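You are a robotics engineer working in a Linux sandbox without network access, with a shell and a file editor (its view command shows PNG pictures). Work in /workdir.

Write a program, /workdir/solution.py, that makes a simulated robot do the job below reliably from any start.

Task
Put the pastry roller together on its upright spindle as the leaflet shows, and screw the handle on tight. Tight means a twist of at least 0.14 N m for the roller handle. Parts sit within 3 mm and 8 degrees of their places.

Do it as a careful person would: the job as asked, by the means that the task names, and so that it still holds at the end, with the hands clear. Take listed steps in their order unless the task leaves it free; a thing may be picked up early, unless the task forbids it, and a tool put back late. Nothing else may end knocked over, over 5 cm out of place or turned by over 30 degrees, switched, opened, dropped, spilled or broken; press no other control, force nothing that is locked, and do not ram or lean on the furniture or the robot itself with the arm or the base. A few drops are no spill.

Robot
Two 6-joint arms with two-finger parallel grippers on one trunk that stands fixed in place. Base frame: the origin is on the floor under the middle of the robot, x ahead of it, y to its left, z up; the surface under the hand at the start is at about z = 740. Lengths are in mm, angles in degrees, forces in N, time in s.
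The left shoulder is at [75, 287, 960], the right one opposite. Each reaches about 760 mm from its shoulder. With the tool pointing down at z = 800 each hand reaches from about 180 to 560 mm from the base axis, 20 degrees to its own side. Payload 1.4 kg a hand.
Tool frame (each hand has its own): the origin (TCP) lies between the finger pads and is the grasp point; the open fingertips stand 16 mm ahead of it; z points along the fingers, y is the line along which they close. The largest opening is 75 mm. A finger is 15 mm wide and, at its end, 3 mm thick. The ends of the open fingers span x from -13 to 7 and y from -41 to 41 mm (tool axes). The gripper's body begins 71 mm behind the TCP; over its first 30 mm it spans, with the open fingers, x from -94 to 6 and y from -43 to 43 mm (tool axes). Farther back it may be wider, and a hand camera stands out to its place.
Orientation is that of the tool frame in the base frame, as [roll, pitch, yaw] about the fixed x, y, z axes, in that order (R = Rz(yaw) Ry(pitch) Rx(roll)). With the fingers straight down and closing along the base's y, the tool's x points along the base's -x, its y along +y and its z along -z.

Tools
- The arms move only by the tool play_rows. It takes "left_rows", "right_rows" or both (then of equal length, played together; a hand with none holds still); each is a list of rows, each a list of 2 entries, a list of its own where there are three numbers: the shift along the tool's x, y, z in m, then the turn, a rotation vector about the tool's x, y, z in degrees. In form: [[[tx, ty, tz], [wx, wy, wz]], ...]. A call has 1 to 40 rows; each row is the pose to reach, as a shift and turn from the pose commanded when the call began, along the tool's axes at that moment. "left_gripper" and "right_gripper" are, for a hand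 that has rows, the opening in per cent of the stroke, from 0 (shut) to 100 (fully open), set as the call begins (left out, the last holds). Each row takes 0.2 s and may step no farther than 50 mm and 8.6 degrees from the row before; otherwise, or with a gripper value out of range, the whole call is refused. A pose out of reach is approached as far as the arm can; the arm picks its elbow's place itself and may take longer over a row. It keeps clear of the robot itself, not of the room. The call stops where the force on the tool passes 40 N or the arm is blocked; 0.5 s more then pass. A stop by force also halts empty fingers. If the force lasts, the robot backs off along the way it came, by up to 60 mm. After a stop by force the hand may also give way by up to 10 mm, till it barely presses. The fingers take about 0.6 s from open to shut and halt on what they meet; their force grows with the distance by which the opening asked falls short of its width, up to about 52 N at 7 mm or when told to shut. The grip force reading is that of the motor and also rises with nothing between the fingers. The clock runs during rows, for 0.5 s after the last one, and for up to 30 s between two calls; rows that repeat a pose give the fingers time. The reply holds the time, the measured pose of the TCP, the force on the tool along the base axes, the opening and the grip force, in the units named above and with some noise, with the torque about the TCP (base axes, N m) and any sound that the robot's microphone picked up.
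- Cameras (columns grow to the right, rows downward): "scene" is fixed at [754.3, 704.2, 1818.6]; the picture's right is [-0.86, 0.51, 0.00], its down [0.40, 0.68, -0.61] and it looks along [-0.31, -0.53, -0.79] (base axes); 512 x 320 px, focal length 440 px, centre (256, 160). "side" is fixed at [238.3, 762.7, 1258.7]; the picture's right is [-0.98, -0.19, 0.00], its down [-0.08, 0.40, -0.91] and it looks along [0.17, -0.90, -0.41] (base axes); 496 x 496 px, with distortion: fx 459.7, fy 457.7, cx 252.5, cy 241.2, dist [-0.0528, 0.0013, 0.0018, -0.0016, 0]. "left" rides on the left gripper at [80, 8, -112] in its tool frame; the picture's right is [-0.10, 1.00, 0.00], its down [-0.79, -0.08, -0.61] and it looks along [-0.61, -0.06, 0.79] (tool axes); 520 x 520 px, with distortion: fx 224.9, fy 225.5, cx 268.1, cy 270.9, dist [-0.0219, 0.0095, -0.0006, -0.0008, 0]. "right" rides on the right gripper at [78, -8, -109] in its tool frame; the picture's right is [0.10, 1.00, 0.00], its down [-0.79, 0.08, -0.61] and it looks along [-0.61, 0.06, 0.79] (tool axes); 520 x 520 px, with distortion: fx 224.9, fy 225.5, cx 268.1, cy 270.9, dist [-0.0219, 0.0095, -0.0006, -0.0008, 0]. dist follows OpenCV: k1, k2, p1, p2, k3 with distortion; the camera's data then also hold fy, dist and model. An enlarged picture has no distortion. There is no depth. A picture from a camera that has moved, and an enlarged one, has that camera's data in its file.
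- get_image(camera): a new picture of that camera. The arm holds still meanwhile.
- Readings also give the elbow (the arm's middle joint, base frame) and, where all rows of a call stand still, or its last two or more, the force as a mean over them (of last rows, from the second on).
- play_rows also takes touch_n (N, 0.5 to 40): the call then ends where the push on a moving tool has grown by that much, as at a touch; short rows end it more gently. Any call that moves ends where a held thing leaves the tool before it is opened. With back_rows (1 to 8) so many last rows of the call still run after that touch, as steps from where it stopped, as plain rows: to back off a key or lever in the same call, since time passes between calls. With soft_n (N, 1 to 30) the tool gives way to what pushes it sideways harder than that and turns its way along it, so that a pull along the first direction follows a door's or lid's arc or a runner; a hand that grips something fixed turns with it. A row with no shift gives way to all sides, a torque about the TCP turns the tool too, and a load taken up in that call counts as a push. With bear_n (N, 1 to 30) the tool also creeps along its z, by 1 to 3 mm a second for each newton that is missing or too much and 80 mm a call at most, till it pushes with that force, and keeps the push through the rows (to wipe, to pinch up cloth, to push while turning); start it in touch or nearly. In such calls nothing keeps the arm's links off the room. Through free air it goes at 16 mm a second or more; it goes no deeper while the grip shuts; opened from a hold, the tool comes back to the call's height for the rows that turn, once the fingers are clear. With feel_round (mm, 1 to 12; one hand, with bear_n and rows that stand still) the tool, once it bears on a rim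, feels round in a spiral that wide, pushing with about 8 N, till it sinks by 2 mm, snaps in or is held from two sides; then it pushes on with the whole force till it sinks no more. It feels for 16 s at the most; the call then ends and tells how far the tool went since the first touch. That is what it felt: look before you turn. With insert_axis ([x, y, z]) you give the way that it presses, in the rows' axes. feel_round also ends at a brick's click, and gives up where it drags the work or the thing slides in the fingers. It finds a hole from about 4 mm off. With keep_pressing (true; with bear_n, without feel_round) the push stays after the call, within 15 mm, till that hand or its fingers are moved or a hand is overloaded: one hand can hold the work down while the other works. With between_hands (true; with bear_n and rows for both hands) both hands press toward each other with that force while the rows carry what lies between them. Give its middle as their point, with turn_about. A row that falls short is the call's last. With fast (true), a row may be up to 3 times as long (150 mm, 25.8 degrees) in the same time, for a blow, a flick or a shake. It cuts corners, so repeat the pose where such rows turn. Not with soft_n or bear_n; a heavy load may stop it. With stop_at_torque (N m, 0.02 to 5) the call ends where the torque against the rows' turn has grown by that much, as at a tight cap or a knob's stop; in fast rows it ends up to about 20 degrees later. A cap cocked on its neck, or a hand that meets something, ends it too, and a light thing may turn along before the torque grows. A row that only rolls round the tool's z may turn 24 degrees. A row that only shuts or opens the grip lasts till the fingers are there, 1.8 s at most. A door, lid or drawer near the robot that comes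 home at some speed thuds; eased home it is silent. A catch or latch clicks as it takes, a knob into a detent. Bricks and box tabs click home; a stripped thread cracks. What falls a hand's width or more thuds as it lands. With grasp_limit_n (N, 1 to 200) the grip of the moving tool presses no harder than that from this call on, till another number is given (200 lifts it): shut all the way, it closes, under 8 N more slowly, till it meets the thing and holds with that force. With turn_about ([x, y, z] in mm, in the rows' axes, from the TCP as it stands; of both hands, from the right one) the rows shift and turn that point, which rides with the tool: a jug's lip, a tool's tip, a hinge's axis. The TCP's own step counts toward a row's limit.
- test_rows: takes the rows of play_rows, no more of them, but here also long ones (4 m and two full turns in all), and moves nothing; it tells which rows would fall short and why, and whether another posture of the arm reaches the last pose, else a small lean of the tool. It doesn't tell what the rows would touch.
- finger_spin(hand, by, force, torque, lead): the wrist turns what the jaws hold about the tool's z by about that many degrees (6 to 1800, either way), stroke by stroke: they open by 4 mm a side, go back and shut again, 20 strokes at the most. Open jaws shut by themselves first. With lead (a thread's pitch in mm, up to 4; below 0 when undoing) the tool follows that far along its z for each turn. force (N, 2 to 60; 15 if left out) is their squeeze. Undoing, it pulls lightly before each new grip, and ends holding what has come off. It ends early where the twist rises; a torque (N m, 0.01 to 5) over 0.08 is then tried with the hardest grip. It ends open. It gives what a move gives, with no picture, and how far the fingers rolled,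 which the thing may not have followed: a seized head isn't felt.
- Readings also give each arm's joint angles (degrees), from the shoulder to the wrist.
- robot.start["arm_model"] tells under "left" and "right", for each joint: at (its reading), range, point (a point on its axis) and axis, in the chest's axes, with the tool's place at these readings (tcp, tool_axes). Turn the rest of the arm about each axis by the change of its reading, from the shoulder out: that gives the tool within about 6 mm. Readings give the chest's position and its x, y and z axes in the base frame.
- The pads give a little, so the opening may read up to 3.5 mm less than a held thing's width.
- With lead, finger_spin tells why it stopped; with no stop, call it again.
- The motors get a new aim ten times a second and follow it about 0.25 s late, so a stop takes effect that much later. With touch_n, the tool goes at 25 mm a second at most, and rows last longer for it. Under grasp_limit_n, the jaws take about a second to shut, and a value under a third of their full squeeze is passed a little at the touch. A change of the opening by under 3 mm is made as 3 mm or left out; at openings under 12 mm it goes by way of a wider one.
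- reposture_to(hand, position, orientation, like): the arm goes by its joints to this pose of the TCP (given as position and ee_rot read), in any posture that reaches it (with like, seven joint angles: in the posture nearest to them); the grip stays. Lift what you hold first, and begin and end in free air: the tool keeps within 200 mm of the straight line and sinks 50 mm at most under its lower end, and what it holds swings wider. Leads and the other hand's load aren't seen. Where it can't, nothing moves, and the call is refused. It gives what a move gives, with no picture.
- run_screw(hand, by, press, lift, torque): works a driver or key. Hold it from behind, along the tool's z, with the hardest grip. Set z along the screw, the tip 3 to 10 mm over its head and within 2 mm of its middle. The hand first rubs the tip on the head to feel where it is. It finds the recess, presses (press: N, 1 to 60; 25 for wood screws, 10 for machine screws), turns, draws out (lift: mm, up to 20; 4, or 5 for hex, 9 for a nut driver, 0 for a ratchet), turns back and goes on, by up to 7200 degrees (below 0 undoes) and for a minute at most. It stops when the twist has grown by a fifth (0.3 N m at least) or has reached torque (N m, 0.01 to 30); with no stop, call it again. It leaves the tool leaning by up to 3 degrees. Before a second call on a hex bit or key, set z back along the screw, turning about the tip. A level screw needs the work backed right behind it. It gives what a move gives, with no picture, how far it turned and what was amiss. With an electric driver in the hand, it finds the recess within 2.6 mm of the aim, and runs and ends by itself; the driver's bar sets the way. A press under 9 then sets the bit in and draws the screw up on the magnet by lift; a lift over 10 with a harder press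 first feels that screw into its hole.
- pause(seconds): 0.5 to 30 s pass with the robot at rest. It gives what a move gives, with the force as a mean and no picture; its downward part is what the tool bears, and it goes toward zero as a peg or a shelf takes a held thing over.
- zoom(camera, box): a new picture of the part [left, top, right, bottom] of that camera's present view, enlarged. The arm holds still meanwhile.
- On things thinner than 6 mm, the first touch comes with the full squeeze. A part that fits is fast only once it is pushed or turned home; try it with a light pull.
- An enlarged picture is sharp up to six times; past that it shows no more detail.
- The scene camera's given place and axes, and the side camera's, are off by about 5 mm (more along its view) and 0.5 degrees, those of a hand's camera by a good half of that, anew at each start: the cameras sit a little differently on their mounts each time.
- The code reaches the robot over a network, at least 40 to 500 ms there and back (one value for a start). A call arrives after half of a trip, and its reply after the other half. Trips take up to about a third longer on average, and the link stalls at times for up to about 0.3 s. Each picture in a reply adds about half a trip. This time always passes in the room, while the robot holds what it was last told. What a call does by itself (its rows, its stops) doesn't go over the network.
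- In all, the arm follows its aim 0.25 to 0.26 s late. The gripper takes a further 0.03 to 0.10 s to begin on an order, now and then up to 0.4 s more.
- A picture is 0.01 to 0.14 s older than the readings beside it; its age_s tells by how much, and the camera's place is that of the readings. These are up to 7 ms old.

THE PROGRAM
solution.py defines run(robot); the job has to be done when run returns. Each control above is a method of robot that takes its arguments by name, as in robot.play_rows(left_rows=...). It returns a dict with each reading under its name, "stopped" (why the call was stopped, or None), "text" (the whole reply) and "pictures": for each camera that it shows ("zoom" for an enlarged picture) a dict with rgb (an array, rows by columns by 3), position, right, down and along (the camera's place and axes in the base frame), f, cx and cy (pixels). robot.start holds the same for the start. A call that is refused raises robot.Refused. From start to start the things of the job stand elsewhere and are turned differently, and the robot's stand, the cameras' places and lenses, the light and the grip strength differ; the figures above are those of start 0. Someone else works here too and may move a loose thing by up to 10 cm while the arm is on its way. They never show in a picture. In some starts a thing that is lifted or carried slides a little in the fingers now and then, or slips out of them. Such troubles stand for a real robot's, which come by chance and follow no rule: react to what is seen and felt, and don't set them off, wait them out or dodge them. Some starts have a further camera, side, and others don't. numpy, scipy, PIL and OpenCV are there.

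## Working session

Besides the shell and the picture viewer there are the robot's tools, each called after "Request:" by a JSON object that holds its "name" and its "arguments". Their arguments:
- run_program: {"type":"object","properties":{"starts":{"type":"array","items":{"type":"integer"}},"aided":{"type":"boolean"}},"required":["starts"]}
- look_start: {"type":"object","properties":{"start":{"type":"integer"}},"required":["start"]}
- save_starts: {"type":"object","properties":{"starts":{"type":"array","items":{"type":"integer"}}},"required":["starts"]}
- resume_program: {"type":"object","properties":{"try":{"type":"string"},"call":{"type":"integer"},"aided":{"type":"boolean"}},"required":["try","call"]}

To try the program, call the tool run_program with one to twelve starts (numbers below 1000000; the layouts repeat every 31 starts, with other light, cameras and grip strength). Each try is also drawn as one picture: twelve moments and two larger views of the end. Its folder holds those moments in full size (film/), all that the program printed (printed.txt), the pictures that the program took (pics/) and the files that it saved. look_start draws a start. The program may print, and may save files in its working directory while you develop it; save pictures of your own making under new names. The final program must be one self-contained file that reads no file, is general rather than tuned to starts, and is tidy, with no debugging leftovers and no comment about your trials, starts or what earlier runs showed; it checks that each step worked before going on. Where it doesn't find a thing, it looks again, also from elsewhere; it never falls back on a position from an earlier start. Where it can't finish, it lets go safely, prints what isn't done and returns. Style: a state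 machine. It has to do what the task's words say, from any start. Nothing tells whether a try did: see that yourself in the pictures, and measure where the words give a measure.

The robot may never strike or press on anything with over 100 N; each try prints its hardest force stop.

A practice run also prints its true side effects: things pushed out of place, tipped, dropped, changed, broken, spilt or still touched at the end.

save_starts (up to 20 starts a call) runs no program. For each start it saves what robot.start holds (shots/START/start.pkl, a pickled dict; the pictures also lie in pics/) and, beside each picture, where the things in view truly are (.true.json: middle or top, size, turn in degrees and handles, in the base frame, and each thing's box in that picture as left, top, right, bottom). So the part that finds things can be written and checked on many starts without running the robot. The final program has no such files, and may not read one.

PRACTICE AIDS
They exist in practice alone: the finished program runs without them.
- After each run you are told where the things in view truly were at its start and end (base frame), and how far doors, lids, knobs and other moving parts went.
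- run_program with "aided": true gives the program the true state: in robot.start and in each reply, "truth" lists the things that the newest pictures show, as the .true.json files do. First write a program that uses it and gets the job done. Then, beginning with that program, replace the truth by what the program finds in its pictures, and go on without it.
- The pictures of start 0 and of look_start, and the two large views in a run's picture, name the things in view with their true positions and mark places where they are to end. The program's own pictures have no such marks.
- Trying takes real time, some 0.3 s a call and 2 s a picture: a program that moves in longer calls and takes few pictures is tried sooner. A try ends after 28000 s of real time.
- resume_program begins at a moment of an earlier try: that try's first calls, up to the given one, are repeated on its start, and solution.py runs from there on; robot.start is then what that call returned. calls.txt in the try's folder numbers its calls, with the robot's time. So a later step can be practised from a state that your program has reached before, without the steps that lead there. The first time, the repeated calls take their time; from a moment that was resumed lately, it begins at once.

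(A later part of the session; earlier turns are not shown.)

```bash
cd /workdir/dev; ls; wc -l src/*.py; cat src/f_plan.py
```

```text
build.sh
c3.py
camerr.py
col.py
col2.py
common.py
det0.py
dset.py
e1.py
e2.py
e3.py
e4.py
e5.py
e6.py
ed.py
kp.py
lib0.py
lint.py
m1.png
m2.png
o1.txt
o2.txt
obs.pkl
p1.py
p2.py
p3.py
p4.py
p5.py
p6.py
p7.py
p8.py
p9.py
poseerr.pkl
q1.py
q2.py
q3.py
q4.py
q5.py
rebuild.py
show.py
snaps.py
sol.py
sol_old.py
solution_032.py
spy.py
src
src_v3
src_v4
src_v5
src_v6
src_v7
stat1.py
stat2.py
t10.py
t11.py
t12.py
t13.py
t14.py
t15.py
t16.py
t17.py
t18.py
t19.py
t20.py
t21.py
t22.py
t23.py
t24.py
t25.py
t26.py
t27.py
t28.py
t29.py
t3.py
t30.py
t31.py
t32.py
t33.py
t34.py
t35.py
t36.py
t37.py
t38.py
t39.py
t4.py
t40.py
t41.py
t42.py
t43.py
t44.py
t45.py
t46.py
t47.py
t48.py
t49.py
t5.py
t50.py
t51.py
t52.py
t53.py
t54.py
t55.py
t6.py
t60.py
t61.py
t62.py
t63.py
t64.py
t65.py
t66.py
t67.py
t68.py
t69.py
t7.py
t70.py
t71.py
t72.py
t73.py
t74.py
t75.py
t76.py
t77.py
t78.py
t8.py
t9.py
t_ik.py
  174 src/a_geom.py
  218 src/b_view.py
  252 src/b_zoom.py
  220 src/c_arm.py
  165 src/d_survey.py
  200 src/e_room.py
  209 src/f_plan.py
  558 src/g_job.py
 1996 total
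# ---------------------------------------------------------------- planning grasps

HOVER = 50.0  # how high the fingertips stand over a thing before they go down to it
STAND_OFF = 58.0  # how far the open hand draws back from the spindle
LEANS = (*range(-35, 46, 5), 48, 51, 53)  # beyond these the hand would meet the table


@dataclass
class Hold:
    """A thing in the fingers: its middle, its axis and its upward side as it lay, in tool axes."""
    kind: Kind
    point: np.ndarray
    axis: np.ndarray
    lay: np.ndarray

    @classmethod
    def of(cls, thing, pose):
        """The hold after shutting the fingers, which centre the thing and square a handle."""
        point, axes = pose
        axis = unit(thing.axis @ axes * [1, thing.kind is not HANDLE, 1])
        return cls(thing.kind, (thing.point - point) @ axes * [1, 0, 1], axis, UP @ axes)

    @property
    def up(self):
        """The side that points up on the spindle; a handle's steel end goes down."""
        return -self.axis if self.kind is HANDLE else self.axis

    @property
    def balls(self):
        if self.kind is HANDLE:
            return np.c_[self.point + np.outer(np.linspace(-26, 26, 5), self.axis), np.full(5, 16)]
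        return np.c_[self.point + self.kind.radius * np.array(
            [np.cross(self.axis, way) for way in np.r_[np.eye(3), -np.eye(3)]]), np.full(6, 5)]

    def thing(self, pose):
        return Thing(self.kind, pose[0] + pose[1] @ self.point, pose[1] @ self.axis)

    def foot(self, pose):
        """The middle of the face that meets the spindle first."""
        return pose[0] + pose[1] @ (self.point - self.up * self.kind.height / 2)

    def pose(self, middle, yaw, up):
        """The pose of a hand heading toward yaw that holds the thing there with a side up."""
        axes = hand_axes(yaw, np.degrees(np.arctan2(-up[0], -up[2])))
        axes = turn_between(axes @ up, UP) @ axes
        return middle - axes @ self.point, axes

    def standing(self, foot, yaw):
        return self.pose(foot + self.kind.height / 2 * UP, yaw, self.up)


@dataclass
class Grasp:
    """A way to take a thing; yaw is the heading at the spindle, if it can go straight there."""
    arm: Arm
    thing: Thing
    axes: np.ndarray
    gap: float
    askew: float = 0.0
    yaw: float = None

    def resembles(self, other):
        return (self.arm is other.arm and flat_distance(self.thing.point, other.thing.point) < 15
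                and np.linalg.norm(turn_vector(self.axes @ other.axes.T)) < 20)

    def square_up(self):
        """Turn about the plumb line so that the fingers close square to a handle."""
        across = np.cross(UP, self.thing.axis)
        amiss = wrap(heading(across) - heading(self.axes[:, 1]) + self.askew, 180)
        self.axes = turn(amiss * UP) @ self.axes

    def pose(self, above=0.0):
        """The tool's pose with its lowest corner so high above the table."""
        corners = np.array(list(product((7, -5), (-self.gap / 2, self.gap / 2), (16,))))
        z, rise = TABLE - (corners @ self.axes[2]).min(), above * way_up(self.thing.point)
        if self.thing.kind is HANDLE:
            middle = self.thing.point - 6 * self.thing.axis
            return middle + (z - middle[2]) / self.axes[2, 2] * self.axes[:, 2] + rise, self.axes
        lean = np.degrees(np.arctan2(-self.axes[2, 0], -self.axes[2, 2]))
        ahead = unit(np.cross(self.axes[:, 1], UP)) * (5.5 - 0.11 * lean)
        return np.r_[(self.thing.point - ahead - self.axes @ FINGERTIP)[:2], z] + rise, self.axes


def grasps_of(arm, thing):
    """Ways to set the fingers round a thing, each with what it costs in awkwardness."""
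    width = 2 * thing.kind.radius
    bearing = arm.bearing(thing.point)
    for spare in (24, 13):
        gap, cost = min(width + spare, 75.0), (24 - spare) * 0.8
        if thing.kind is HANDLE:
            for end, lean, roll, askew in product((1, -1), LEANS, (0, 15, -15, 28, -28),
                                                  (0, 20, -20)):
                axes = turn(roll * thing.axis) @ hand_axes(heading(-end * thing.axis) + askew, lean)
                yield (cost + 0.5 * abs(lean + 12) + 2 * abs(roll) + 3 * abs(askew),
                       Grasp(arm, thing, axes, min(gap + abs(askew) / 2, 75.0), askew))
        else:
            for lean, swing in product(LEANS, np.arange(-105, 106, 7.5)):
                yield (cost + 0.5 * abs(lean - 25) + 4 * max(lean - 45, 0) + 0.12 * abs(swing),
                       Grasp(arm, thing, hand_axes(bearing + swing, lean), gap))


def room_to_see(thing, pose):
    """By how much the hand's camera sees a thing past the edge of the robot's platform."""
    ray = np.linspace(pose[0] + pose[1] @ LENS, thing.point - [thing.kind.radius, 0, 0], 25)
    return off_platform(np.c_[ray, np.zeros(len(ray))]) - 1


def room_for(bench, grasp, spare=5.0):
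    """The least room, to other things and to the end of the arm's reach, going down to a grasp."""
    arm, gaps = grasp.arm, []
    for pose in map(grasp.pose, (0.0, 20.0, HOVER)):
        q = arm.joints_for(pose, spare, -4.0)
        if q is None:
            return -np.inf
        balls = arm_balls(arm, q, grasp.gap)
        outward = (arm.side * balls[:, 1] + balls[:, 3]).max()
        if ((balls[:, 2] - balls[:, 3] < TABLE + 3)[balls[:, 3] > 5].any()
                or outward > max(375, arm.side * grasp.thing.point[1] + 130)):
            return -np.inf
        gaps += [bench.room(balls, grasp.thing), off_robot(arm, q, grasp.gap, balls) - 12,
                 room_to_see(grasp.thing, pose), arm.posture(pose)[1] + 2]
    return min(gaps)


def can_stand(bench, arm, hold, yaw, heights, spare=6.0, back=0.0):
    """Whether an arm can hold a part on the spindle, with its foot at each of some heights."""
    feet = [bench.on_spindle(z) - back * level_direction(yaw) for z in heights]
    qs = [arm.joints_for(hold.standing(foot, yaw), spare, 22.0) for foot in feet]
    return (all(q is not None for q in qs)
            and clearance(bench, arm, qs[0], 50, arm_balls(arm.partner, PARKED, 75)) > 12)


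def half_stroke(bench, arm, hold):
    """How far to each side of its bearing an arm can swing round with the handle."""
    bearing = arm.bearing(bench.plate.point)
    return next((swing for swing in (60, 55, 50, 45, 40)
                 if all(can_stand(bench, arm, hold, yaw, [SHOULDER], 10.0)
                        for yaw in (bearing + swing, bearing - swing))), None)


def yaw_at_spindle(bench, arm, hold):
    """A heading with which an arm can put what it holds on the spindle; None if there is none."""
    bearing = arm.bearing(bench.plate.point)
    if hold.kind is HANDLE:
        fits = (can_stand(bench, arm, hold, bearing, [TIP + 45, SHOULDER])
                and half_stroke(bench, arm, hold)
                and can_stand(bench, arm, hold, bearing, [SHOULDER + 10], back=STAND_OFF))
        return bearing if fits else None
    return next((bearing + swing for swing in (0, 15, -15)
                 if can_stand(bench, arm, hold, bearing + swing, [TIP + 45, TIP - 90])), None)


def plan_grasp(bench, arms, things, failed):
    """The best way to take one of some things, unlike the grasps that have failed.

    It is one that leads straight to the spindle if possible.
    """
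    options = [(cost + 0.04 * abs(flat_distance(thing.point, arm_root(arm.side)) - 400)
                + 45 * sum(grasp.resembles(other) for other in failed), grasp)
               for arm in arms for thing in things for cost, grasp in grasps_of(arm, thing)]
    best, least, yaws = None, np.inf, {}
    for cost, grasp in sorted(options, key=lambda option: option[0]):
        if cost >= least:
            break
        room = room_for(bench, grasp)
        if room < 1.0:
            continue
        hold = Hold.of(grasp.thing, grasp.pose())
        key = grasp.arm.name, *np.round(hold.up, 2)
        if key not in yaws:
            yaws[key] = yaw_at_spindle(bench, grasp.arm, hold) if abs(hold.up[1]) < 0.1 else None
        grasp.yaw = yaws[key]
        cost += 3 * max(12 - room, 0) + (60 if grasp.yaw is None else 0)
        if cost < least:
            best, least = grasp, cost
    return best


def in_the_way(bench, arms, things, failed):
    """The loose neighbours that leave no room for the best way to take one of some things."""
    grasp = plan_grasp(bench.with_only([]), arms, things, failed)
    return [other for other in bench.things
            if grasp and room_for(bench.with_only([other]), grasp) < 1]


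def plan_spot(bench, arm, hold):
    """A pose in which to lay a held thing down where it is easier to take."""
    height = 13.0 if hold.kind is HANDLE else hold.kind.height / 2
    spots = bench.grid[::5, ::5].reshape(-1, 3) + height * UP
    room = np.min([bench.charted(bench.clutter, spots), distance_to(bench.plate, spots) - 25]
                  + [distance_to(thing, spots) for thing in bench.things], axis=0)
    room -= 38 if hold.kind is HANDLE else hold.kind.radius
    costs = (abs(flat_distance(spots, arm_root(arm.side)) - 390)
             + 2 * np.maximum(330 - spots[:, 0], 0)
             + 3 * np.maximum(45 - room, 0) + np.maximum(arm.side * spots[:, 1] - 230, 0)
             + 0.15 * flat_distance(spots, arm.pose[0]) + 1000 * (room < 12))
    options = []
    for k, swing in product(np.argsort(costs)[:150], range(-150, 151, 30)):
        bearing = arm.bearing(spots[k])
        pose = hold.pose(spots[k], bearing + swing, hold.lay)
        amiss = wrap(heading(pose[1] @ -hold.axis) - bearing) if hold.kind is HANDLE else swing
        options.append((costs[k] + abs(amiss), pose))
    for cost, pose in sorted(options, key=lambda option: option[0]):
        gap = min(2 * hold.kind.radius + 20, 75.0)
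        if cost < 1000 and room_for(bench, Grasp(arm, hold.thing(pose), pose[1], gap)) > 8:
            return pose
    raise Setback(f"there is no free spot for the {hold.kind.name}")
```

```bash
cd /workdir/dev; sed -n 1,480p src/g_job.py
```

```text
# ---------------------------------------------------------------- the state machine

# Where the left hand looks from (the right one mirrors it): place, heading and lean.
OUTLOOKS = (((300, 160, 1025), -10, 5), ((450, 230, 1025), -45, 16), ((470, 70, 1025), -10, 24),
            ((350, 90, 1025), -85, 18), ((340, 190, 1025), -122, 14), ((260, 230, 900), -25, 8))
STEPS_ALLOWED, SETBACKS_ALLOWED = 600, 24
AIMS = (0, 1, -1, 0, 2, -2, 1, -1, 3, -3)  # steps in depth, of which a picture tells least
ENTERED, SEATED = 8.5, 3.6                 # gaps from collar to handle: on the thread, and home
TIGHT = 0.14 * 1.4                         # N m, with a margin for the readings


@dataclass
class Visit:
    """What is known of one part's stay at the spindle."""
    arm: Arm
    hold: Hold
    yaw: float                                  # the hand's heading there
    tip: np.ndarray                             # where this arm sees the spindle's tip
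    misses: int = 0                             # how often the part has missed the tip
    returns: int = 0                            # how often the hand has come back to look for it
    stroke: float = 0.0                         # how far to each side the hand swings the handle
    tops: dict = field(default_factory=dict)    # the collar's top, seen from angles of that swing
    twists: list = field(default_factory=list)  # the torque read along each stroke
    squeeze: float = 10.0                       # the grip for turning it


class Job:
    """Each state is a method that does one step, checks it and returns the next state."""

    def __init__(self, robot):
        self.robot, self.bench = robot, Bench()
        left, right = Arm(robot, "left"), Arm(robot, "right")
        self.arms = [left, right]
        left.partner, right.partner = right, left
        self.arm, self.grasp, self.hold = left, None, None
        self.visit = None            # the last visit to the spindle, till its part is seen in place
        self.failed, self.setbacks = [], 0

    def run(self):
        state = self.calibrate
        for _ in range(STEPS_ALLOWED):
            try:
                state = state()
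            except Exception as setback:  # whatever went wrong, the hand must get clear
                print(f"Setback: {setback}.")
                self.setbacks += 1
                state = self.recover
            if state is None:
                return
            if self.setbacks > SETBACKS_ALLOWED:
                break
        self.give_up()

    # ------------------------------------------------------------ shared moves

    @property
    def missing(self):
        return LEAFLET[len(self.bench.stack):]

    @property
    def wanted(self):
        return self.missing[0] if self.missing else HANDLE

    def room_gauge(self):
        """A function that tells how much room the working arm has in a posture."""
        arm, partner = self.arm, self.arm.partner
        return partial(clearance, self.bench, arm, gap=arm.gap,
                       other=arm_balls(partner, partner.q, partner.gap),
                       load=self.hold.balls if self.hold else NO_BALLS)

    def way_to(self, goal):
        """A path for the working arm through free air to a posture."""
        arm, room_at = self.arm, self.room_gauge()
        if room_at(arm.q) > 25 and inverse(arm.side, arm.read)[1] > 30:
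            arm.check_aim()
            if not arm.aim_known:
                arm.reset_aim(arm.q)
        return route(arm, goal, room_at)

    def travel(self, pose):
        self.arm.move(self.way_to(self.arm.path([pose])[0]))

    def park(self):
        self.arm.trim = np.zeros(3)
        self.arm.move(self.way_to(PARKED))

    def use(self, arm):
        if arm is not self.arm:
            self.park()
            self.arm = arm

    def settle(self, pose):
        """Come down on a pose from above, so that the joints' slack always lies the same way."""
        arm, high, room_at = self.arm, (pose[0] + 22 * UP, pose[1]), self.room_gauge()
        above = arm.path([high])[0]
        aside = max(above + np.outer([1, -1, 0], [1.3, 0, 0, 0, 2, -2]),
                    key=lambda q: min(room_at(q), 6))
        arm.move(self.way_to(aside) + joint_path([aside, above], 0.6) + arm.line(pose, 4.5, high))

    def check_grip(self):
        kind, gap = self.hold.kind, self.arm.gap
        if not 1.24 * kind.radius < gap < 2 * kind.radius + 2:
            raise Setback(f"the fingers stand {gap} mm apart and hold no {kind.name}")

    def let_go(self):
        self.arm.grip(2 * self.hold.kind.radius + 24)
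        self.hold = None

    def lift(self):
        self.arm.shift_by((HOVER + 5) * way_up(self.arm.pose[0]), 6.0, free=True)
        self.arm.trim = np.zeros(3)

    def draw_back(self):
        if not self.missing:
            self.arm.move(self.swing(0, 7.5))
        backward = unit(np.cross(UP, self.arm.pose[1][:, 1]))
        self.arm.shift_by(STAND_OFF * backward + 8 * UP, 8.0, free=True)

    # ------------------------------------------------------------ looking round

    def outlooks(self, arm):
        """Poses to look at the table from; after each setback they lie somewhat elsewhere."""
        way = level_direction(137.0 * self.setbacks) * min(self.setbacks, 1)
        poses = [((point + 25 * way) * [1, arm.side, 1],
                  hand_axes((yaw + 18 * way[1]) * arm.side, lean))
                 for point, yaw, lean in OUTLOOKS]
        return [q for q in map(arm.joints_for, poses)
                if q is not None and off_robot(arm, q, 75, arm_balls(arm, q, 75)) > 20]

    def overviews(self):
        return [View(self.robot.get_image(camera=name)["pictures"][name])
                for name in ("scene", "side") if name in self.robot.start["pictures"]]

    def calibrate(self):
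        """Look at the table from several places, to learn the arms' errors and find the parts."""
        for arm in self.arms:
            arm.reset_aim(PARKED)
            arm.grip(75)
        views = self.overviews()
        for arm in self.arms:
            arm.mount, fits = np.zeros(3), []
            for q in self.outlooks(arm):
                arm.move(joint_path([arm.q, q]))
                views.append(arm.look())
                if max(fits, default=(0,))[0] < 0.75:
                    tips = arm.pose[0] + (FINGERTIP + [[0, 38, 0], [0, -38, 0]]) @ arm.pose[1].T
                    shift, strength = fit_fingers(arm.zoom(tips, 16), arm.pose, arm.gap)
                    fits.append((strength, *(-shift @ arm.pose[1])))
            arm.mount = np.array(max(fits)[1:])
            arm.wood = np.median([view.wood for view in views if view.arm is arm], axis=0)
            arm.move(joint_path([arm.q, PARKED]))
        calibrate(self.arms, views)
        self.bench.plate, self.bench.things = take_stock(views)
        if self.bench.plate is None:
            raise Setback("the spindle's plate was not found")
        self.bench.chart(views)
        return self.choose

    def survey(self):
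        """Look over the table again, with both hands, for what still lies there."""
        views = []
        for arm in self.arm, self.arm.partner:
            self.use(arm)
            for q in self.outlooks(arm):
                arm.move(self.way_to(q))
                views.append(arm.look())
        self.bench.things = take_stock(views + self.overviews(), self.bench.plate)[1]
        self.bench.chart(views)
        found = sum(thing.kind is self.wanted for thing in self.bench.things)
        if self.visit and self.visit.returns < 2 and found < self.missing.count(self.wanted):
            return self.revisit
        return self.choose

    # ------------------------------------------------------------ fetching a part

    def choose(self):
        """Pick a part of the wanted kind, or a neighbour in its way, and a way to take it."""
        bench, kind, self.grasp = self.bench, self.wanted, None
        things = [thing for thing in bench.things if thing.kind is kind]
        things.sort(key=lambda thing: sum(flat_distance(thing.point, grasp.thing.point) < 15
                                          for grasp in self.failed))
        things = things[:self.missing.count(kind)]
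        if not things:
            raise Setback(f"no {kind.name} was found")
        self.grasp = plan_grasp(bench, self.arms, things, self.failed)
        if self.grasp is None:
            neighbours = in_the_way(bench, self.arms, things, self.failed)
            self.grasp = plan_grasp(bench, self.arms, neighbours, self.failed)
            if self.grasp is None:
                raise Setback(f"no way was found to take the {kind.name}")
            self.grasp.yaw = None
        self.use(self.grasp.arm)
        return self.approach

    def approach(self):
        """Go over the thing and see just where it and its neighbours lie."""
        arm, grasp, thing = self.arm, self.grasp, self.grasp.thing
        arm.grip(grasp.gap, grasp_limit_n=200)
        self.travel(grasp.pose(HOVER))
        view = arm.look()
        seen = self.bench.recognise(view, thing.point).get(thing, thing)
        ray = unit(seen.point - view.origin)
        nearest = view.origin + ray * ((thing.point - view.origin) @ ray)
        stayed = np.linalg.norm(nearest - thing.point) < 16
        if stayed:
            thing.axis = seen.axis
            arm.reconcile(thing, nearest)
            self.measure(thing, 11)
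            view.ride(arm.q)
        for known, seen in self.bench.recognise(view, thing.point).items():
            if known is not thing or not stayed:
                known.point, known.axis = seen.point, seen.axis
        if thing.kind is HANDLE:
            grasp.square_up()
        if stayed and room_for(self.bench, grasp, 3.5) > -1:
            return self.take
        self.failed.append(grasp)
        if len(self.failed) % 4 == 0:
            raise Setback(f"the {thing.kind.name} can't be taken as planned")
        return self.choose

    def measure(self, thing, reach):
        """Fit a thing on the table in a close look, which also tells the table's height."""
        size = 36 if thing.kind is HANDLE else min(thing.kind.radius, 19)
        view = self.arm.zoom([thing.point], size + reach + 3)
        point, axis, strength = best_fit(view, thing.kind, thing.point, thing.axis, reach, UP)
        if strength < FAINT - 0.1 * (thing.kind is HANDLE):  # a handle's colours vouch for its fit
            raise Setback(f"the {thing.kind.name} does not show where it was seen")
        self.arm.reconcile(thing, point)
        if thing.kind is HANDLE:
            thing.axis = unit(axis * [1, 1, 0])

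    def take(self):
        """Go down round the thing till the fingertips touch the table, shut them and lift it."""
        arm, grasp, thing = self.arm, self.grasp, self.grasp.thing
        bias = np.zeros(3)
        for leeway in 0.0, 0.7, 1.4, 2.1:
            above = grasp.pose(30.0)[0] - bias, grasp.axes
            self.settle(above)
            arm.nudge(above, FINGERTIP, 1.2)
            arm.sink_to(grasp.pose(-2.0)[0][2], way_up(thing.point))
            bias += np.clip(arm.pose[0] - grasp.pose()[0], -6, 6) * [0.7, 0.7, 0]
            self.measure(thing, 6)
            miss = arm.pose[0] - grasp.pose()[0]
            ahead = miss @ unit(np.cross(grasp.axes[:, 1], UP))
            beyond = abs(ahead) - 5 if thing.kind is HANDLE else abs(ahead + 0.7) - 2.8
            if max(beyond, miss[2] - 4) < leeway:
                break
        else:
            raise Setback(f"the fingers did not come down round the {thing.kind.name}")
        self.hold = Hold.of(thing, arm.pose)
        arm.grip(0)
        self.bench.things.remove(thing)
        self.check_grip()
        self.lift()
        self.check_grip()
        if grasp.yaw is None:
            return self.lay_aside
        self.visit = Visit(arm, self.hold, grasp.yaw, self.expected_tip)
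        return self.align

    def lay_aside(self):
        """Lay the held thing where it can be taken in a way that suits the spindle."""
        arm, hold = self.arm, self.hold
        point, axes = plan_spot(self.bench, arm, hold)
        self.travel((point + HOVER * UP, axes))
        self.check_grip()
        arm.follow(arm.line((point + 12 * UP, axes), 6.0))
        arm.follow(arm.line((point - 3 * UP, axes), 2.0))
        thing, height = hold.thing(arm.pose), hold.thing((point, axes)).point[2]
        axis = unit(thing.axis * [1, 1, 0]) if thing.kind is HANDLE else UP
        self.bench.things.insert(0, Thing(thing.kind, np.r_[thing.point[:2], height], axis))
        self.let_go()
        self.visit = None
        self.lift()
        return self.choose

    # ------------------------------------------------------------ putting a part on the spindle

    @property
    def expected_tip(self):
        return self.bench.on_spindle(TIP) if self.arm.tip is None else self.arm.tip

    def sight(self):
        """Fit the held part and the spindle's tip in one close look."""
        arm, hold, visit = self.arm, self.hold, self.visit
        part, axes, handle = hold.thing(arm.pose), arm.pose[1], hold.kind is HANDLE
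        top, low, reach = (25, 14, 12) if handle else (4, 24, 8)
        if arm.tip is None:
            reach = 16
        view = arm.zoom([part.point + top * UP, visit.tip - low * UP], 12 + reach)
        point, axis, strength = best_fit(view, hold.kind, part.point, part.axis, 5, axes[:, 1],
                                         axes @ hold.lay)
        if strength < FAINT:
            raise Setback(f"the {hold.kind.name} does not show in the fingers")
        slid = np.linalg.norm(weigh_depth(view, point, part.point, 0) - part.point)
        if not handle and slid < 2.5:
            point = weigh_depth(view, point, part.point, 0.25)
        hold.point, hold.axis = (point - arm.pose[0]) @ axes, axis @ axes
        tip, _, strength = fit_tip(view, self.expected_tip, reach, self.bench.stack)
        if strength < FAINT:
            arm.tip = None
            raise Setback("the spindle's tip does not show")
        if arm.tip is None:  # the first look was a wide one
            arm.tip = visit.tip = tip
            self.sight()
        else:
            visit.tip = weigh_depth(view, tip, arm.tip, 1.0 if handle else 0.6)

    def sight_closely(self):
        """Fit the handle's steel end and the tip right under it, in a still closer look."""
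        arm, hold, visit = self.arm, self.hold, self.visit
        foot, axes = hold.foot(arm.pose), arm.pose[1]
        view = arm.zoom([foot + 10 * UP, visit.tip - 19 * UP], 8)
        seen, _, strength = fit_upright(view, ferrule_shape, foot, axes @ hold.up, (3, 3, 6, 1, 2))
        tip, _, tip_strength = fit_tip(view, visit.tip, 3.5, self.bench.stack)
        if min(strength, tip_strength) > FAINT:
            hold.point, visit.tip = hold.point + (seen - foot) @ axes, tip

    @property
    def aim(self):
        """Where to set the part's foot: on the tip, or after a miss just before or behind it."""
        step = 1.3 if self.hold.kind is HANDLE else 2.5
        return self.visit.tip + step * AIMS[self.visit.misses] * level_direction(self.visit.yaw)

    def centre(self, point):
        """Nudge the held part plumb over a point, and say how far off it stays."""
        arm, hold = self.arm, self.hold
        foot = hold.foot(arm.pose)
        return arm.nudge(hold.standing(np.r_[point[:2], foot[2]], self.visit.yaw),
                         (foot - arm.pose[0]) @ arm.pose[1], 0.5 if hold.kind is HANDLE else 1.0)

    @property
    def height(self):
        """How high the held part's foot stands over the spindle's tip."""
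        return (self.hold.foot(self.arm.pose) - self.visit.tip)[2]

    def lower_to(self, height, step):
        self.arm.shift_by((height - self.height) * UP, step)
        self.check_grip()

    def align(self):
        """Bring the held part upright over the spindle's tip, so high that it does not hide it."""
        arm, hold = self.arm, self.hold
        height, bias = 10 + 0.6 * hold.kind.radius, np.zeros(3)
        for _ in range(7):
            goal = self.aim + height * UP
            self.settle(hold.standing(goal - bias, self.visit.yaw))
            self.check_grip()
            bias += 0.6 * np.clip(hold.foot(arm.pose) - goal, -8, 8)
            if self.height < height - 5:
                continue
            self.sight()
            if (flat_distance(hold.foot(arm.pose), self.aim) < 6 and self.height > height - 8
                    and angle_between(arm.pose[1] @ hold.up, UP) < 3 and self.centre(self.aim) < 2):
                return self.enter
        raise Setback(f"the {hold.kind.name} did not come over the spindle's tip")

    def enter(self):
        """Lower the part over the tip; the handle, which has little play, after another look."""
        handle = self.hold.kind is HANDLE
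        if self.height > 7:
            self.lower_to(5.0, 3.0)
        if handle:
            self.sight_closely()
        self.centre(self.aim)
        self.lower_to(-7.0, 1.5)
        if handle:
            return self.engage if self.see_joint()[1] < ENTERED else self.retry
        return self.thread if self.height < -4 else self.retry

    def retry(self):
        """Lift a part that has missed the tip, for another try."""
        self.lower_to(12.0, 3.0)
        self.visit.misses += 1
        if self.visit.misses == len(AIMS):
            raise Setback(f"the {self.hold.kind.name} does not go over the spindle's tip")
        return self.align

    def thread(self):
        """Bring the ring down the shaft as far as the hand can go, and let it slide home."""
        arm, hold = self.arm, self.hold
        low = self.visit.tip[2] - min(TIP - self.bench.top - 4, 76)
        goal = hold.standing(np.r_[hold.foot(arm.pose)[:2], low], self.visit.yaw)
        arm.follow(arm.line(goal, 3.0))
        self.let_go()
        self.draw_back()
        return self.inspect

    def inspect(self):
        """See that the ring rests on the stack."""
        arm, kind = self.arm, self.wanted
        seat = self.visit.tip + (self.bench.top + kind.height / 2 - TIP) * UP
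        view = arm.zoom([seat], 34)
        point = fit_part(view, kind, seat, UP, 8)[0]
        if not ring_shows(view, kind, point) or abs(point[2] - seat[2]) > 6:
            raise Setback(f"the {kind.name} does not show on the stack")
        self.bench.stack.append(kind)
        arm.tip, self.visit = self.visit.tip, None
        return self.choose

    # ------------------------------------------------------------ screwing the handle on

    def see_joint(self):
        """The collar's top, and the gap that is left between it and the handle."""
        arm = self.arm
        if self.hold:
            foot, reach, most = self.hold.foot(arm.pose), 4.0, 20.0
        else:
            foot, reach, most = self.visit.tip - 5 * UP, 10.0, 12.0
        view = arm.zoom([foot - (most + 5) * UP, foot + 10 * UP], 15 + reach)
        foot, gap, strength = fit_joint(view, foot, reach, most)
        if strength < FAINT:
            raise Setback("the handle does not show on the spindle")
        return foot - gap * UP, gap

    def swing(self, end, step, height=4.0):
        """The hand's path round the spindle, to an angle from the visit's heading."""
        arm, visit = self.arm, self.visit
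        start = wrap(heading(np.cross(arm.pose[1][:, 1], UP)) - visit.yaw)
        angles = np.linspace(start, end, int(abs(end - start) / step) + 2)[1:]
        known, tops = zip(*sorted(visit.tops.items()))
        feet = np.array([np.interp(angles, known, way) for way in np.array(tops).T]).T + height * UP
        return arm.path(map(visit.hold.standing, feet, visit.yaw + angles))

    def engage(self):
        """Turn the handle back and then on, and try with a light pull whether it has caught."""
        arm, visit = self.arm, self.visit
        visit.stroke = half_stroke(self.bench, arm, self.hold) or 35
        visit.tops = {0: visit.tip + (SHOULDER - TIP) * UP}
        self.bench.stack.append(HANDLE)
        for end in visit.stroke, -visit.stroke:
            arm.follow(self.swing(end, 5.0, 1.0))
            self.check_grip()
        low = arm.pose[0][2]
        for _ in range(3):
            if arm.pose[0][2] < low + 4:
                arm.shift_by((low + 9 - arm.pose[0][2]) * UP, 2.0)
        try:
            caught = self.see_joint()[1] < ENTERED
        finally:
            arm.shift_by((low - arm.pose[0][2]) * UP, 2.0)
        if not caught:
            self.bench.stack.pop()
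            return self.retry
        self.let_go()
        return self.regrip

    def regrip(self):
        """Swing back round the handle with open fingers and take it again, lightly."""
        arm, visit, hold = self.arm, self.visit, self.visit.hold
        hold.point, hold.axis = np.array([hold.point[0], 0, 2.5]), unit(hold.axis * [1, 0, 1])
        for end in -visit.stroke, visit.stroke:
            if end not in visit.tops:
                arm.move(self.swing(end, 7.5))
                visit.tops[end] = self.see_joint()[0]
        arm.move(self.swing(visit.stroke, 7.5))
        self.hold = hold
        arm.grip(0, grasp_limit_n=visit.squeeze)
        self.check_grip()
        return self.screw

    def screw(self):
        """One stroke, with the grip as a clutch: a tight handle presses the fingers apart."""
        arm, visit, gaps, twists = self.arm, self.visit, [], []
        path = self.swing(-visit.stroke, 5.0)
        for piece in path[:-9], path[-9:-6], path[-6:-3], path[-3:]:
            arm.follow(piece)
            gaps.append(arm.gap)
            twists.append(arm.twist)
        self.let_go()
        visit.twists.append(twists)
        if np.ptp(gaps) > 1.4:
            idle = np.percentile(visit.twists, 30, axis=0)
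            if max(twists - idle) > TIGHT and self.see_joint()[1] < SEATED:
                return self.finish
            visit.squeeze = min(visit.squeeze + 2, 20)
        if len(visit.twists) % 24 == 0:
            raise Setback("the handle does not come tight")
        return self.regrip
```

View /workdir/runs/032_start1240/film.png

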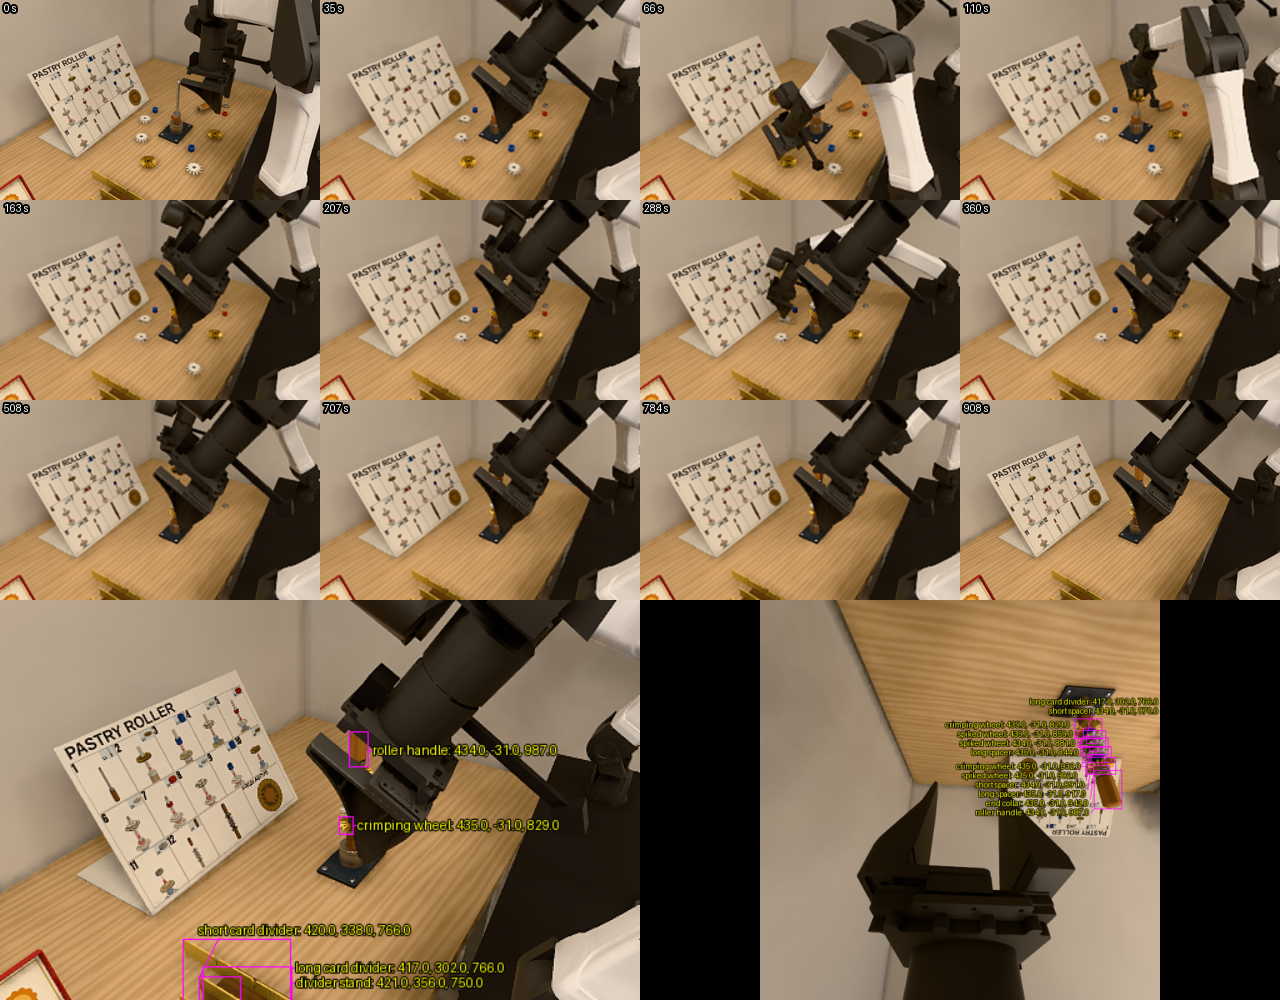

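```bash
cd /workdir/dev; sed -n 480,560p src/g_job.py; cat t78.py; cat build.sh; cat spy.py; cat ed.py
```

```text
        return self.regrip

    def finish(self):
        self.draw_back()
        self.park()
        print("The roller is assembled and its handle is tight.")

    # ------------------------------------------------------------ setbacks

    def back_off(self):
        """Open empty fingers, and bring the hand off the spindle or up from the table."""
        arm = self.arm
        if self.hold and (arm.gap < 4 or not self.missing):
            self.let_go()
        point, plate = arm.pose[0], self.bench.plate
        if plate and flat_distance(point, plate.point) < 35 and point[2] > SEAT:
            if self.hold:
                arm.shift_by(max(TIP + 30 - self.hold.foot(arm.pose)[2], 0) * UP, 3.0)
            else:
                self.draw_back()
        elif point[2] < TABLE + 70:
            arm.shift_by((TABLE + 75 - point[2]) * way_up(point), 4.0)

    def recover(self):
        """Get clear; then put down what is still in the fingers, or look for what is not."""
        if self.grasp:
            self.failed.append(self.grasp)
            self.grasp = None
        self.back_off()
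        self.arm.trim = np.zeros(3)
        if self.bench.plate is None:
            return self.calibrate
        if self.hold:
            return self.lay_aside
        return self.survey if self.missing else self.revisit

    def revisit(self):
        """Go back to the spindle, to see whether the part that was brought there is on it."""
        visit, handle = self.visit, self.wanted is HANDLE
        self.use(visit.arm)
        arm, visit.returns = self.arm, visit.returns + 1
        yaw = visit.yaw + 10 * (-1) ** visit.returns * (not handle)
        below = 0 if handle else min(TIP - self.bench.top, 60)
        pose = visit.hold.standing(visit.tip - below * UP, yaw)
        arm.grip(75)
        self.travel((pose[0] - STAND_OFF * level_direction(yaw), pose[1]))
        if not handle:
            return self.inspect
        self.bench.stack = list(LEAFLET[:-1])
        top, gap = self.see_joint()
        if gap > ENTERED:
            raise Setback("the handle is not on its thread")
        self.bench.stack.append(HANDLE)
        visit.stroke, visit.tops = visit.stroke or 35, {0: top}
        arm.move(arm.line(visit.hold.standing(top + 4 * UP, yaw), 6.0))
        return self.regrip

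    def set_down(self):
        """Lower the held thing where the hand is, till it touches, and let go of it."""
        self.arm.shift_by((TABLE + 10 - self.arm.pose[0][2]) * UP, 4.0, touch_n=12)
        self.let_go()
        self.back_off()

    def give_up(self):
        """Put down what is held, draw the hand clear and tell what is left undone."""
        steps = self.back_off, self.lay_aside, self.set_down, self.park
        for step in steps if self.bench.plate else ():
            try:
                if self.hold or step in (self.back_off, self.park):
                    step()
            except Exception as setback:
                print(f"While drawing clear: {setback}.")
        undone = [f"the {kind.name} is not on" for kind in self.missing]
        undone.append("the handle is not tight")
        print(f"Not done: {'; '.join(undone)}.")


def run(robot):
    Job(robot).run()
exec(open('t14.py').read().split("    _t=j.travel")[0].replace("(map(int,sys.argv[1:]) if len(sys.argv)>1 else range(31))","[14]"))
th=[t for t in b.things if t.kind is COLLAR][0]; b.things=[t for t in b.things if t.kind is HANDLE]; b.stack=list(LEAFLET[:9]); a=j.arms[0]
for lean,roll in((51,0),(53,0),(53.5,0),(54,0),(56,0),(53,2),(52,3),(-35,0),(-39,3)):
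    g=Grasp(a,th,turn(roll*level_direction(-25))@hand_axes(-25,lean),50); h=Hold.of(th,g.pose())
    try: p=plan_spot(b,a,h); print(lean,roll,h.thing(p).point,'tilt',round(angle_between(h.thing(p).axis,UP),1))
    except Setback as e: print(lean,roll,e)
#!/bin/bash
cd /workdir/dev; cat src/*.py > sol.py; cat sol.py "$@" > ../solution.py


# ======== development harness (not part of the solution) ========
import pickle, time, traceback, builtins
np.set_printoptions(precision=1,suppress=True,linewidth=220)
LOG=open('log.txt','w'); KEEP=[]; JOB=[None]
def log(*a): builtins.print(*a,file=LOG,flush=True)
def print(*a): log('PRINT',*a); builtins.print(*a)
class Spy:
    def __init__(s,r): s.r=r; s.start=r.start; s.truth=[]; s.Refused=r.Refused; s.n=0; s.t=0
    def __getattr__(s,n):
        def f(**k):
            s.n+=1; o=getattr(s.r,n)(**k); s.t=o.get('time_s',s.t)
            if n in('get_image','zoom'): s.truth=o.get('truth',[])
            if o.get('stopped'): log('    STOP',s.n,o['stopped'][:250])
            if n=='test_rows' and 'short' in o['text']: log('    TEST',s.n,o['text'][:150])
            for l in o.get('text','').split('\n'):
                if ': ' not in l[:45] or any(w in l for w in('sound','heard','reach')):
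                    if n=='play_rows' and l and not l.startswith('stopped') and ('allow a turn' not in l or 'out of reach' in l): log('    TEXT',s.n,l[:200])
            return o
        return f
def tr(name,near):
    c=[np.array(t['centre'],float) for t in JOB[0].robot.truth if t['name']==name]
    return min(c,key=lambda p:np.linalg.norm(p-near)) if c else np.full(3,np.nan)
class Bug(BaseException): pass
SETBACKS_ALLOWED=10
STATE=['']
def keep(v,**k):
    a=v.arm; j=JOB[0]
    KEEP.append(dict(tag=STATE[0],call=j.robot.n,jpg=cv2.imencode('.webp',v.rgb,[cv2.IMWRITE_WEBP_QUALITY,101])[1],focal=v.focal,centre=v.centre,dist=v.dist,given=v.given,origin=v.origin,axes=v.axes,wood=v.wood,name=a and a.name,pose=a and a.pose,read=a and a.read,gap=a and a.gap,truth=j.robot.truth,kind=j.wanted.name,**k))
_init=View.__init__
def _vinit(s,*a,**k): _init(s,*a,**k); keep(s)
View.__init__=_vinit
def _wrapfit(name):
    f=globals()[name]
    def g(view,*a,**k):
        r=f(view,*a,**k); KEEP[-1].setdefault('fits',[]).append((name,[x.name if isinstance(x,Kind) else [y.name for y in x] if isinstance(x,list) else x for x in a if not callable(x)],r))
        if name!='fit_fingers':
            guess=a[1] if isinstance(a[0],Kind) else a[0]
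            F=facing(view,r[0],UP)[1]*[-1,-1,1]; log(f'    {name} #{len(KEEP)-1} moved',(r[0]-guess)@F,'axis',r[1]@F*57.3,'s',round(float(r[2]),2))
        else: log('    fingers',r)
        return r
    globals()[name]=g
for _n in [n for n in('fit_part','fit_tip','fit_fingers') if n in globals()]: _wrapfit(_n)
def _wrapstate(name):
    f=getattr(Job,name)
    def g(s,*a,**k):
        STATE[0]=name; log(f'{name} call {s.robot.n} t {s.robot.t:.0f}',*((s.wanted.name,) if name=='choose' else ()))
        pickle.dump((s.robot.n,name,{k:v for k,v in snapshot(s).items()}),SNAP); SNAP.flush()
        try: r=f(s,*a,**k)
        except (Setback,s.robot.Refused): raise
        except Exception: log(traceback.format_exc()); raise Bug()
        a_=s.arm
        if name=='approach': log('   trim',a_.trim,'next',r.__name__)
        if name=='calibrate': log('  ',[(x.offsets,x.shift,x.mount) for x in s.arms],s.bench.plate.point,sorted(t.kind.name[:2] for t in s.bench.things)); cv2.imwrite('clutter.png',np.clip(np.minimum(s.bench.clutter*6+60,s.bench.backdrop*6),0,255).astype('u1')[::-1,::-1])
        if name=='choose' and s.grasp: g_=s.grasp; log('  ',g_.arm.name,g_.thing.point,'yaw',round(heading(np.cross(g_.axes[:,1],UP))),'lean',round(np.degrees(np.arctan2(-g_.axes[2,0],-g_.axes[2,2]))),'roll',round(g_.axes[2,1]*57),'gap',g_.gap,'syaw',g_.yaw and round(g_.yaw))
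        if name=='take': log('   hold',s.hold.point,'gap',a_.gap)
        return r
    g.__name__=name; setattr(Job,name,g)
SNAP=open('snap.pkl','wb'); import zlib
def snapshot(j):
    ids={}
    def pack(o):
        if isinstance(o,Kind): return ('K',o.name)
        if isinstance(o,View): return ('V',{k:pack(v) for k,v in o.__dict__.items() if k not in('rgb','tint')})
        if isinstance(o,(Arm,Thing,Grasp,Hold,Bench,Visit)):
            if id(o) in ids: return ('R',ids[id(o)])
            ids[id(o)]=len(ids); return ('O',ids[id(o)],type(o).__name__,{k:pack(v) for k,v in o.__dict__.items() if k not in('robot','reply','grid','bare')})
        if isinstance(o,(list,tuple)) and not (o and isinstance(o[0],np.ndarray)): return ('L',[pack(x) for x in o])
        if isinstance(o,np.ndarray) and o.size>9999: return ('Z',o.shape,zlib.compress(np.diff(np.clip(o,-120,120).round().astype('i1').ravel(),prepend=np.int8(0)).tobytes()))
        return ('P',o)
    return {k:pack(v) for k,v in j.__dict__.items() if k!='robot' and not callable(v)}
def restore(j,snap):
    objs={}; kinds={k.name:k for k in(CRIMPER,SPIKED,LONG,SHORT,COLLAR,HANDLE,PLATE)}
    def un(p):
        if p[0]=='K': return kinds[p[1]]
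        if p[0]=='R': return objs[p[1]]
        if p[0]=='Z': return np.cumsum(np.frombuffer(zlib.decompress(p[2]),'i1'),dtype='i1').reshape(p[1]).astype(float)
        if p[0]=='L': return [un(x) for x in p[1]]
        if p[0]=='P': return p[1].astype(float) if isinstance(p[1],np.ndarray) and p[1].dtype=='f2' else p[1]
        if p[0]=='V': o=View.__new__(View); o.__dict__.update({k:un(v) for k,v in p[1].items()}); return o
        c=globals()[p[2]]; o=Bench() if c is Bench else Arm(j.robot,'left') if c is Arm and 'left_position' in j.robot.start else c.__new__(c); objs[p[1]]=o
        if c is Arm: o.robot=j.robot
        o.__dict__.update({k:un(v) for k,v in p[3].items()})
        if c is Bench: o.bare=o.clutter>0
        return o
    j.__dict__.update({k:un(v) for k,v in snap.items()})
import inspect as _i
for _n,_f in list(Job.__dict__.items()):
    if _i.isfunction(_f) and _n not in('__init__','run','check_grip','lift','back_off','see_joint','let_go','park','draw_back','overviews','room_gauge','sight_closely','sight') and len(_i.signature(_f).parameters)==1: _wrapstate(_n)
def _wrapsight(name):
    _sight=getattr(Job,name)
    def _s(s,*a):
        t0=s.visit.tip; h0=s.hold.point; r=_sight(s,*a); seen,tip=s.hold,s.visit.tip; c=seen.thing(s.arm.pose).point; F=np.array([level_direction(s.visit.yaw),level_direction(s.visit.yaw+90),UP]).T
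        e=((c-tip)-(tr(seen.kind.name,c)-tr('roller spindle',tip)-105*UP))@F
        log('    ERR',seen.kind.name[:6],s.arm.name,e,'miss',(seen.foot(s.arm.pose)-tip)@F,'tilt',(s.arm.pose[1]@seen.up@F)[:2]*57.3,*(('close',(tip-t0)@F,s.arm.pose[1]@(seen.point-h0)@F) if name!='sight' else ()))
        return r
    setattr(Job,name,_s)
_wrapsight('sight'); _wrapsight('sight_closely')
_settle=Job.settle
def _se(s,pose,*a,**k):
    n=s.robot.n; r=_settle(s,pose,*a,**k); log('    settle',s.robot.n-n,s.arm.pose[0]-pose[0]); return r
Job.settle=_se
NUDGE=[0]; MOVES=[]
_play=Arm.play
def _pl(s,aims,**k):
    q0,a0=s.q,inverse(s.side,s.aim)[0]; r=_play(s,aims,**k)
    MOVES.append(dict(call=s.robot.n,t=s.robot.t,state=STATE[0],nudge=NUDGE[0],side=s.side,q0=q0,a0=a0,q1=s.q,a1=inverse(s.side,s.aim)[0],forth=s.forth.copy(),lag=s.lag.copy(),known=s.aim_known,ok=r,rows=len(aims),kind=JOB[0].hold and JOB[0].hold.kind.name,F=s.reply[s.name+'_contact_force'],gap=s.gap,opts=k)); return r
Arm.play=_pl
_nudge=Arm.nudge
def _nu(s,*a):
    n=s.robot.n; NUDGE[0]=1; r=_nudge(s,*a); NUDGE[0]=0; log('    nudge',s.robot.n-n,round(r,1)); return r
Arm.nudge=_nu
_fj=fit_joint
QUIET=[0]
def fit_joint(v,p,*m):
    r=_fj(v,p,*m); j=JOB[0]; a=j.arm; T=j.robot.truth
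    log('    joint #%d'%(len(KEEP)-1),r[0]-p,'gap',round(r[1],1),'s',round(float(r[2]),2),'F',a.reply[a.name+'_contact_force'],[(t['centre'],t['yaw'],t['tilt']) for t in T if t['name'] in('roller handle','roller spindle')]); return r
_follow=Arm.follow
def _fo(s,*a,**k):
    r=_follow(s,*a,**k)
    if STATE[0]=='screw':
        QUIET.append((s.gap,s.twist))
        if len(QUIET)==5: log('    gaps',[x[0] for x in QUIET[1:]],'Tz',[x[1] for x in QUIET[1:]],'grip',s.reply[s.name+'_grip_force'],'F',s.reply[s.name+'_contact_force']); del QUIET[1:]
    return r
Arm.follow=_fo
RESUME=None
def run(robot):
    t0=time.time()
    try:
        if RESUME:
            j=Job.__new__(Job); j.robot=Spy(robot); JOB[0]=j; f=open(f'/workdir/runs/{RESUME[0]}/snap.pkl','rb')
            while True:
                n,name,snap=pickle.load(f)
                if n==RESUME[1] and name==RESUME[2]: break
            base=Job.__new__(Job)
            if 'left_position' in robot.start: Job.__init__(j,j.robot)
            restore(j,snap); j.robot.n=n
            first=getattr(j,RESUME[3] if len(RESUME)>3 else name); j.calibrate=first
        else: j=Job(Spy(robot)); JOB[0]=j
        j.run()
    except Bug: print('BUG')
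    except Exception: log(traceback.format_exc()); raise
    finally: log('END',round(time.time()-t0),'s real',len(KEEP),'pics'); [pickle.dump(KEEP[i:i+60],open('keep%s.pkl'%(i//60 or ''),'wb')) for i in range(0,len(KEEP),60)]; pickle.dump(MOVES,open('moves.pkl','wb'))
def sub(p,*pairs):
    s=open(p).read()
    for a,b in pairs:
        if isinstance(a,tuple):
            assert s.count(a[0])==1,(p,a,s.count(a[0])); i=s.index(a[0]); j=s.index(a[1],i+1) if a[1] else len(s); s=s[:i]+b+s[j:]
        else:
            assert s.count(a)==1,(p,a,s.count(a)); s=s.replace(a,b)
    open(p,'w').write(s)
```

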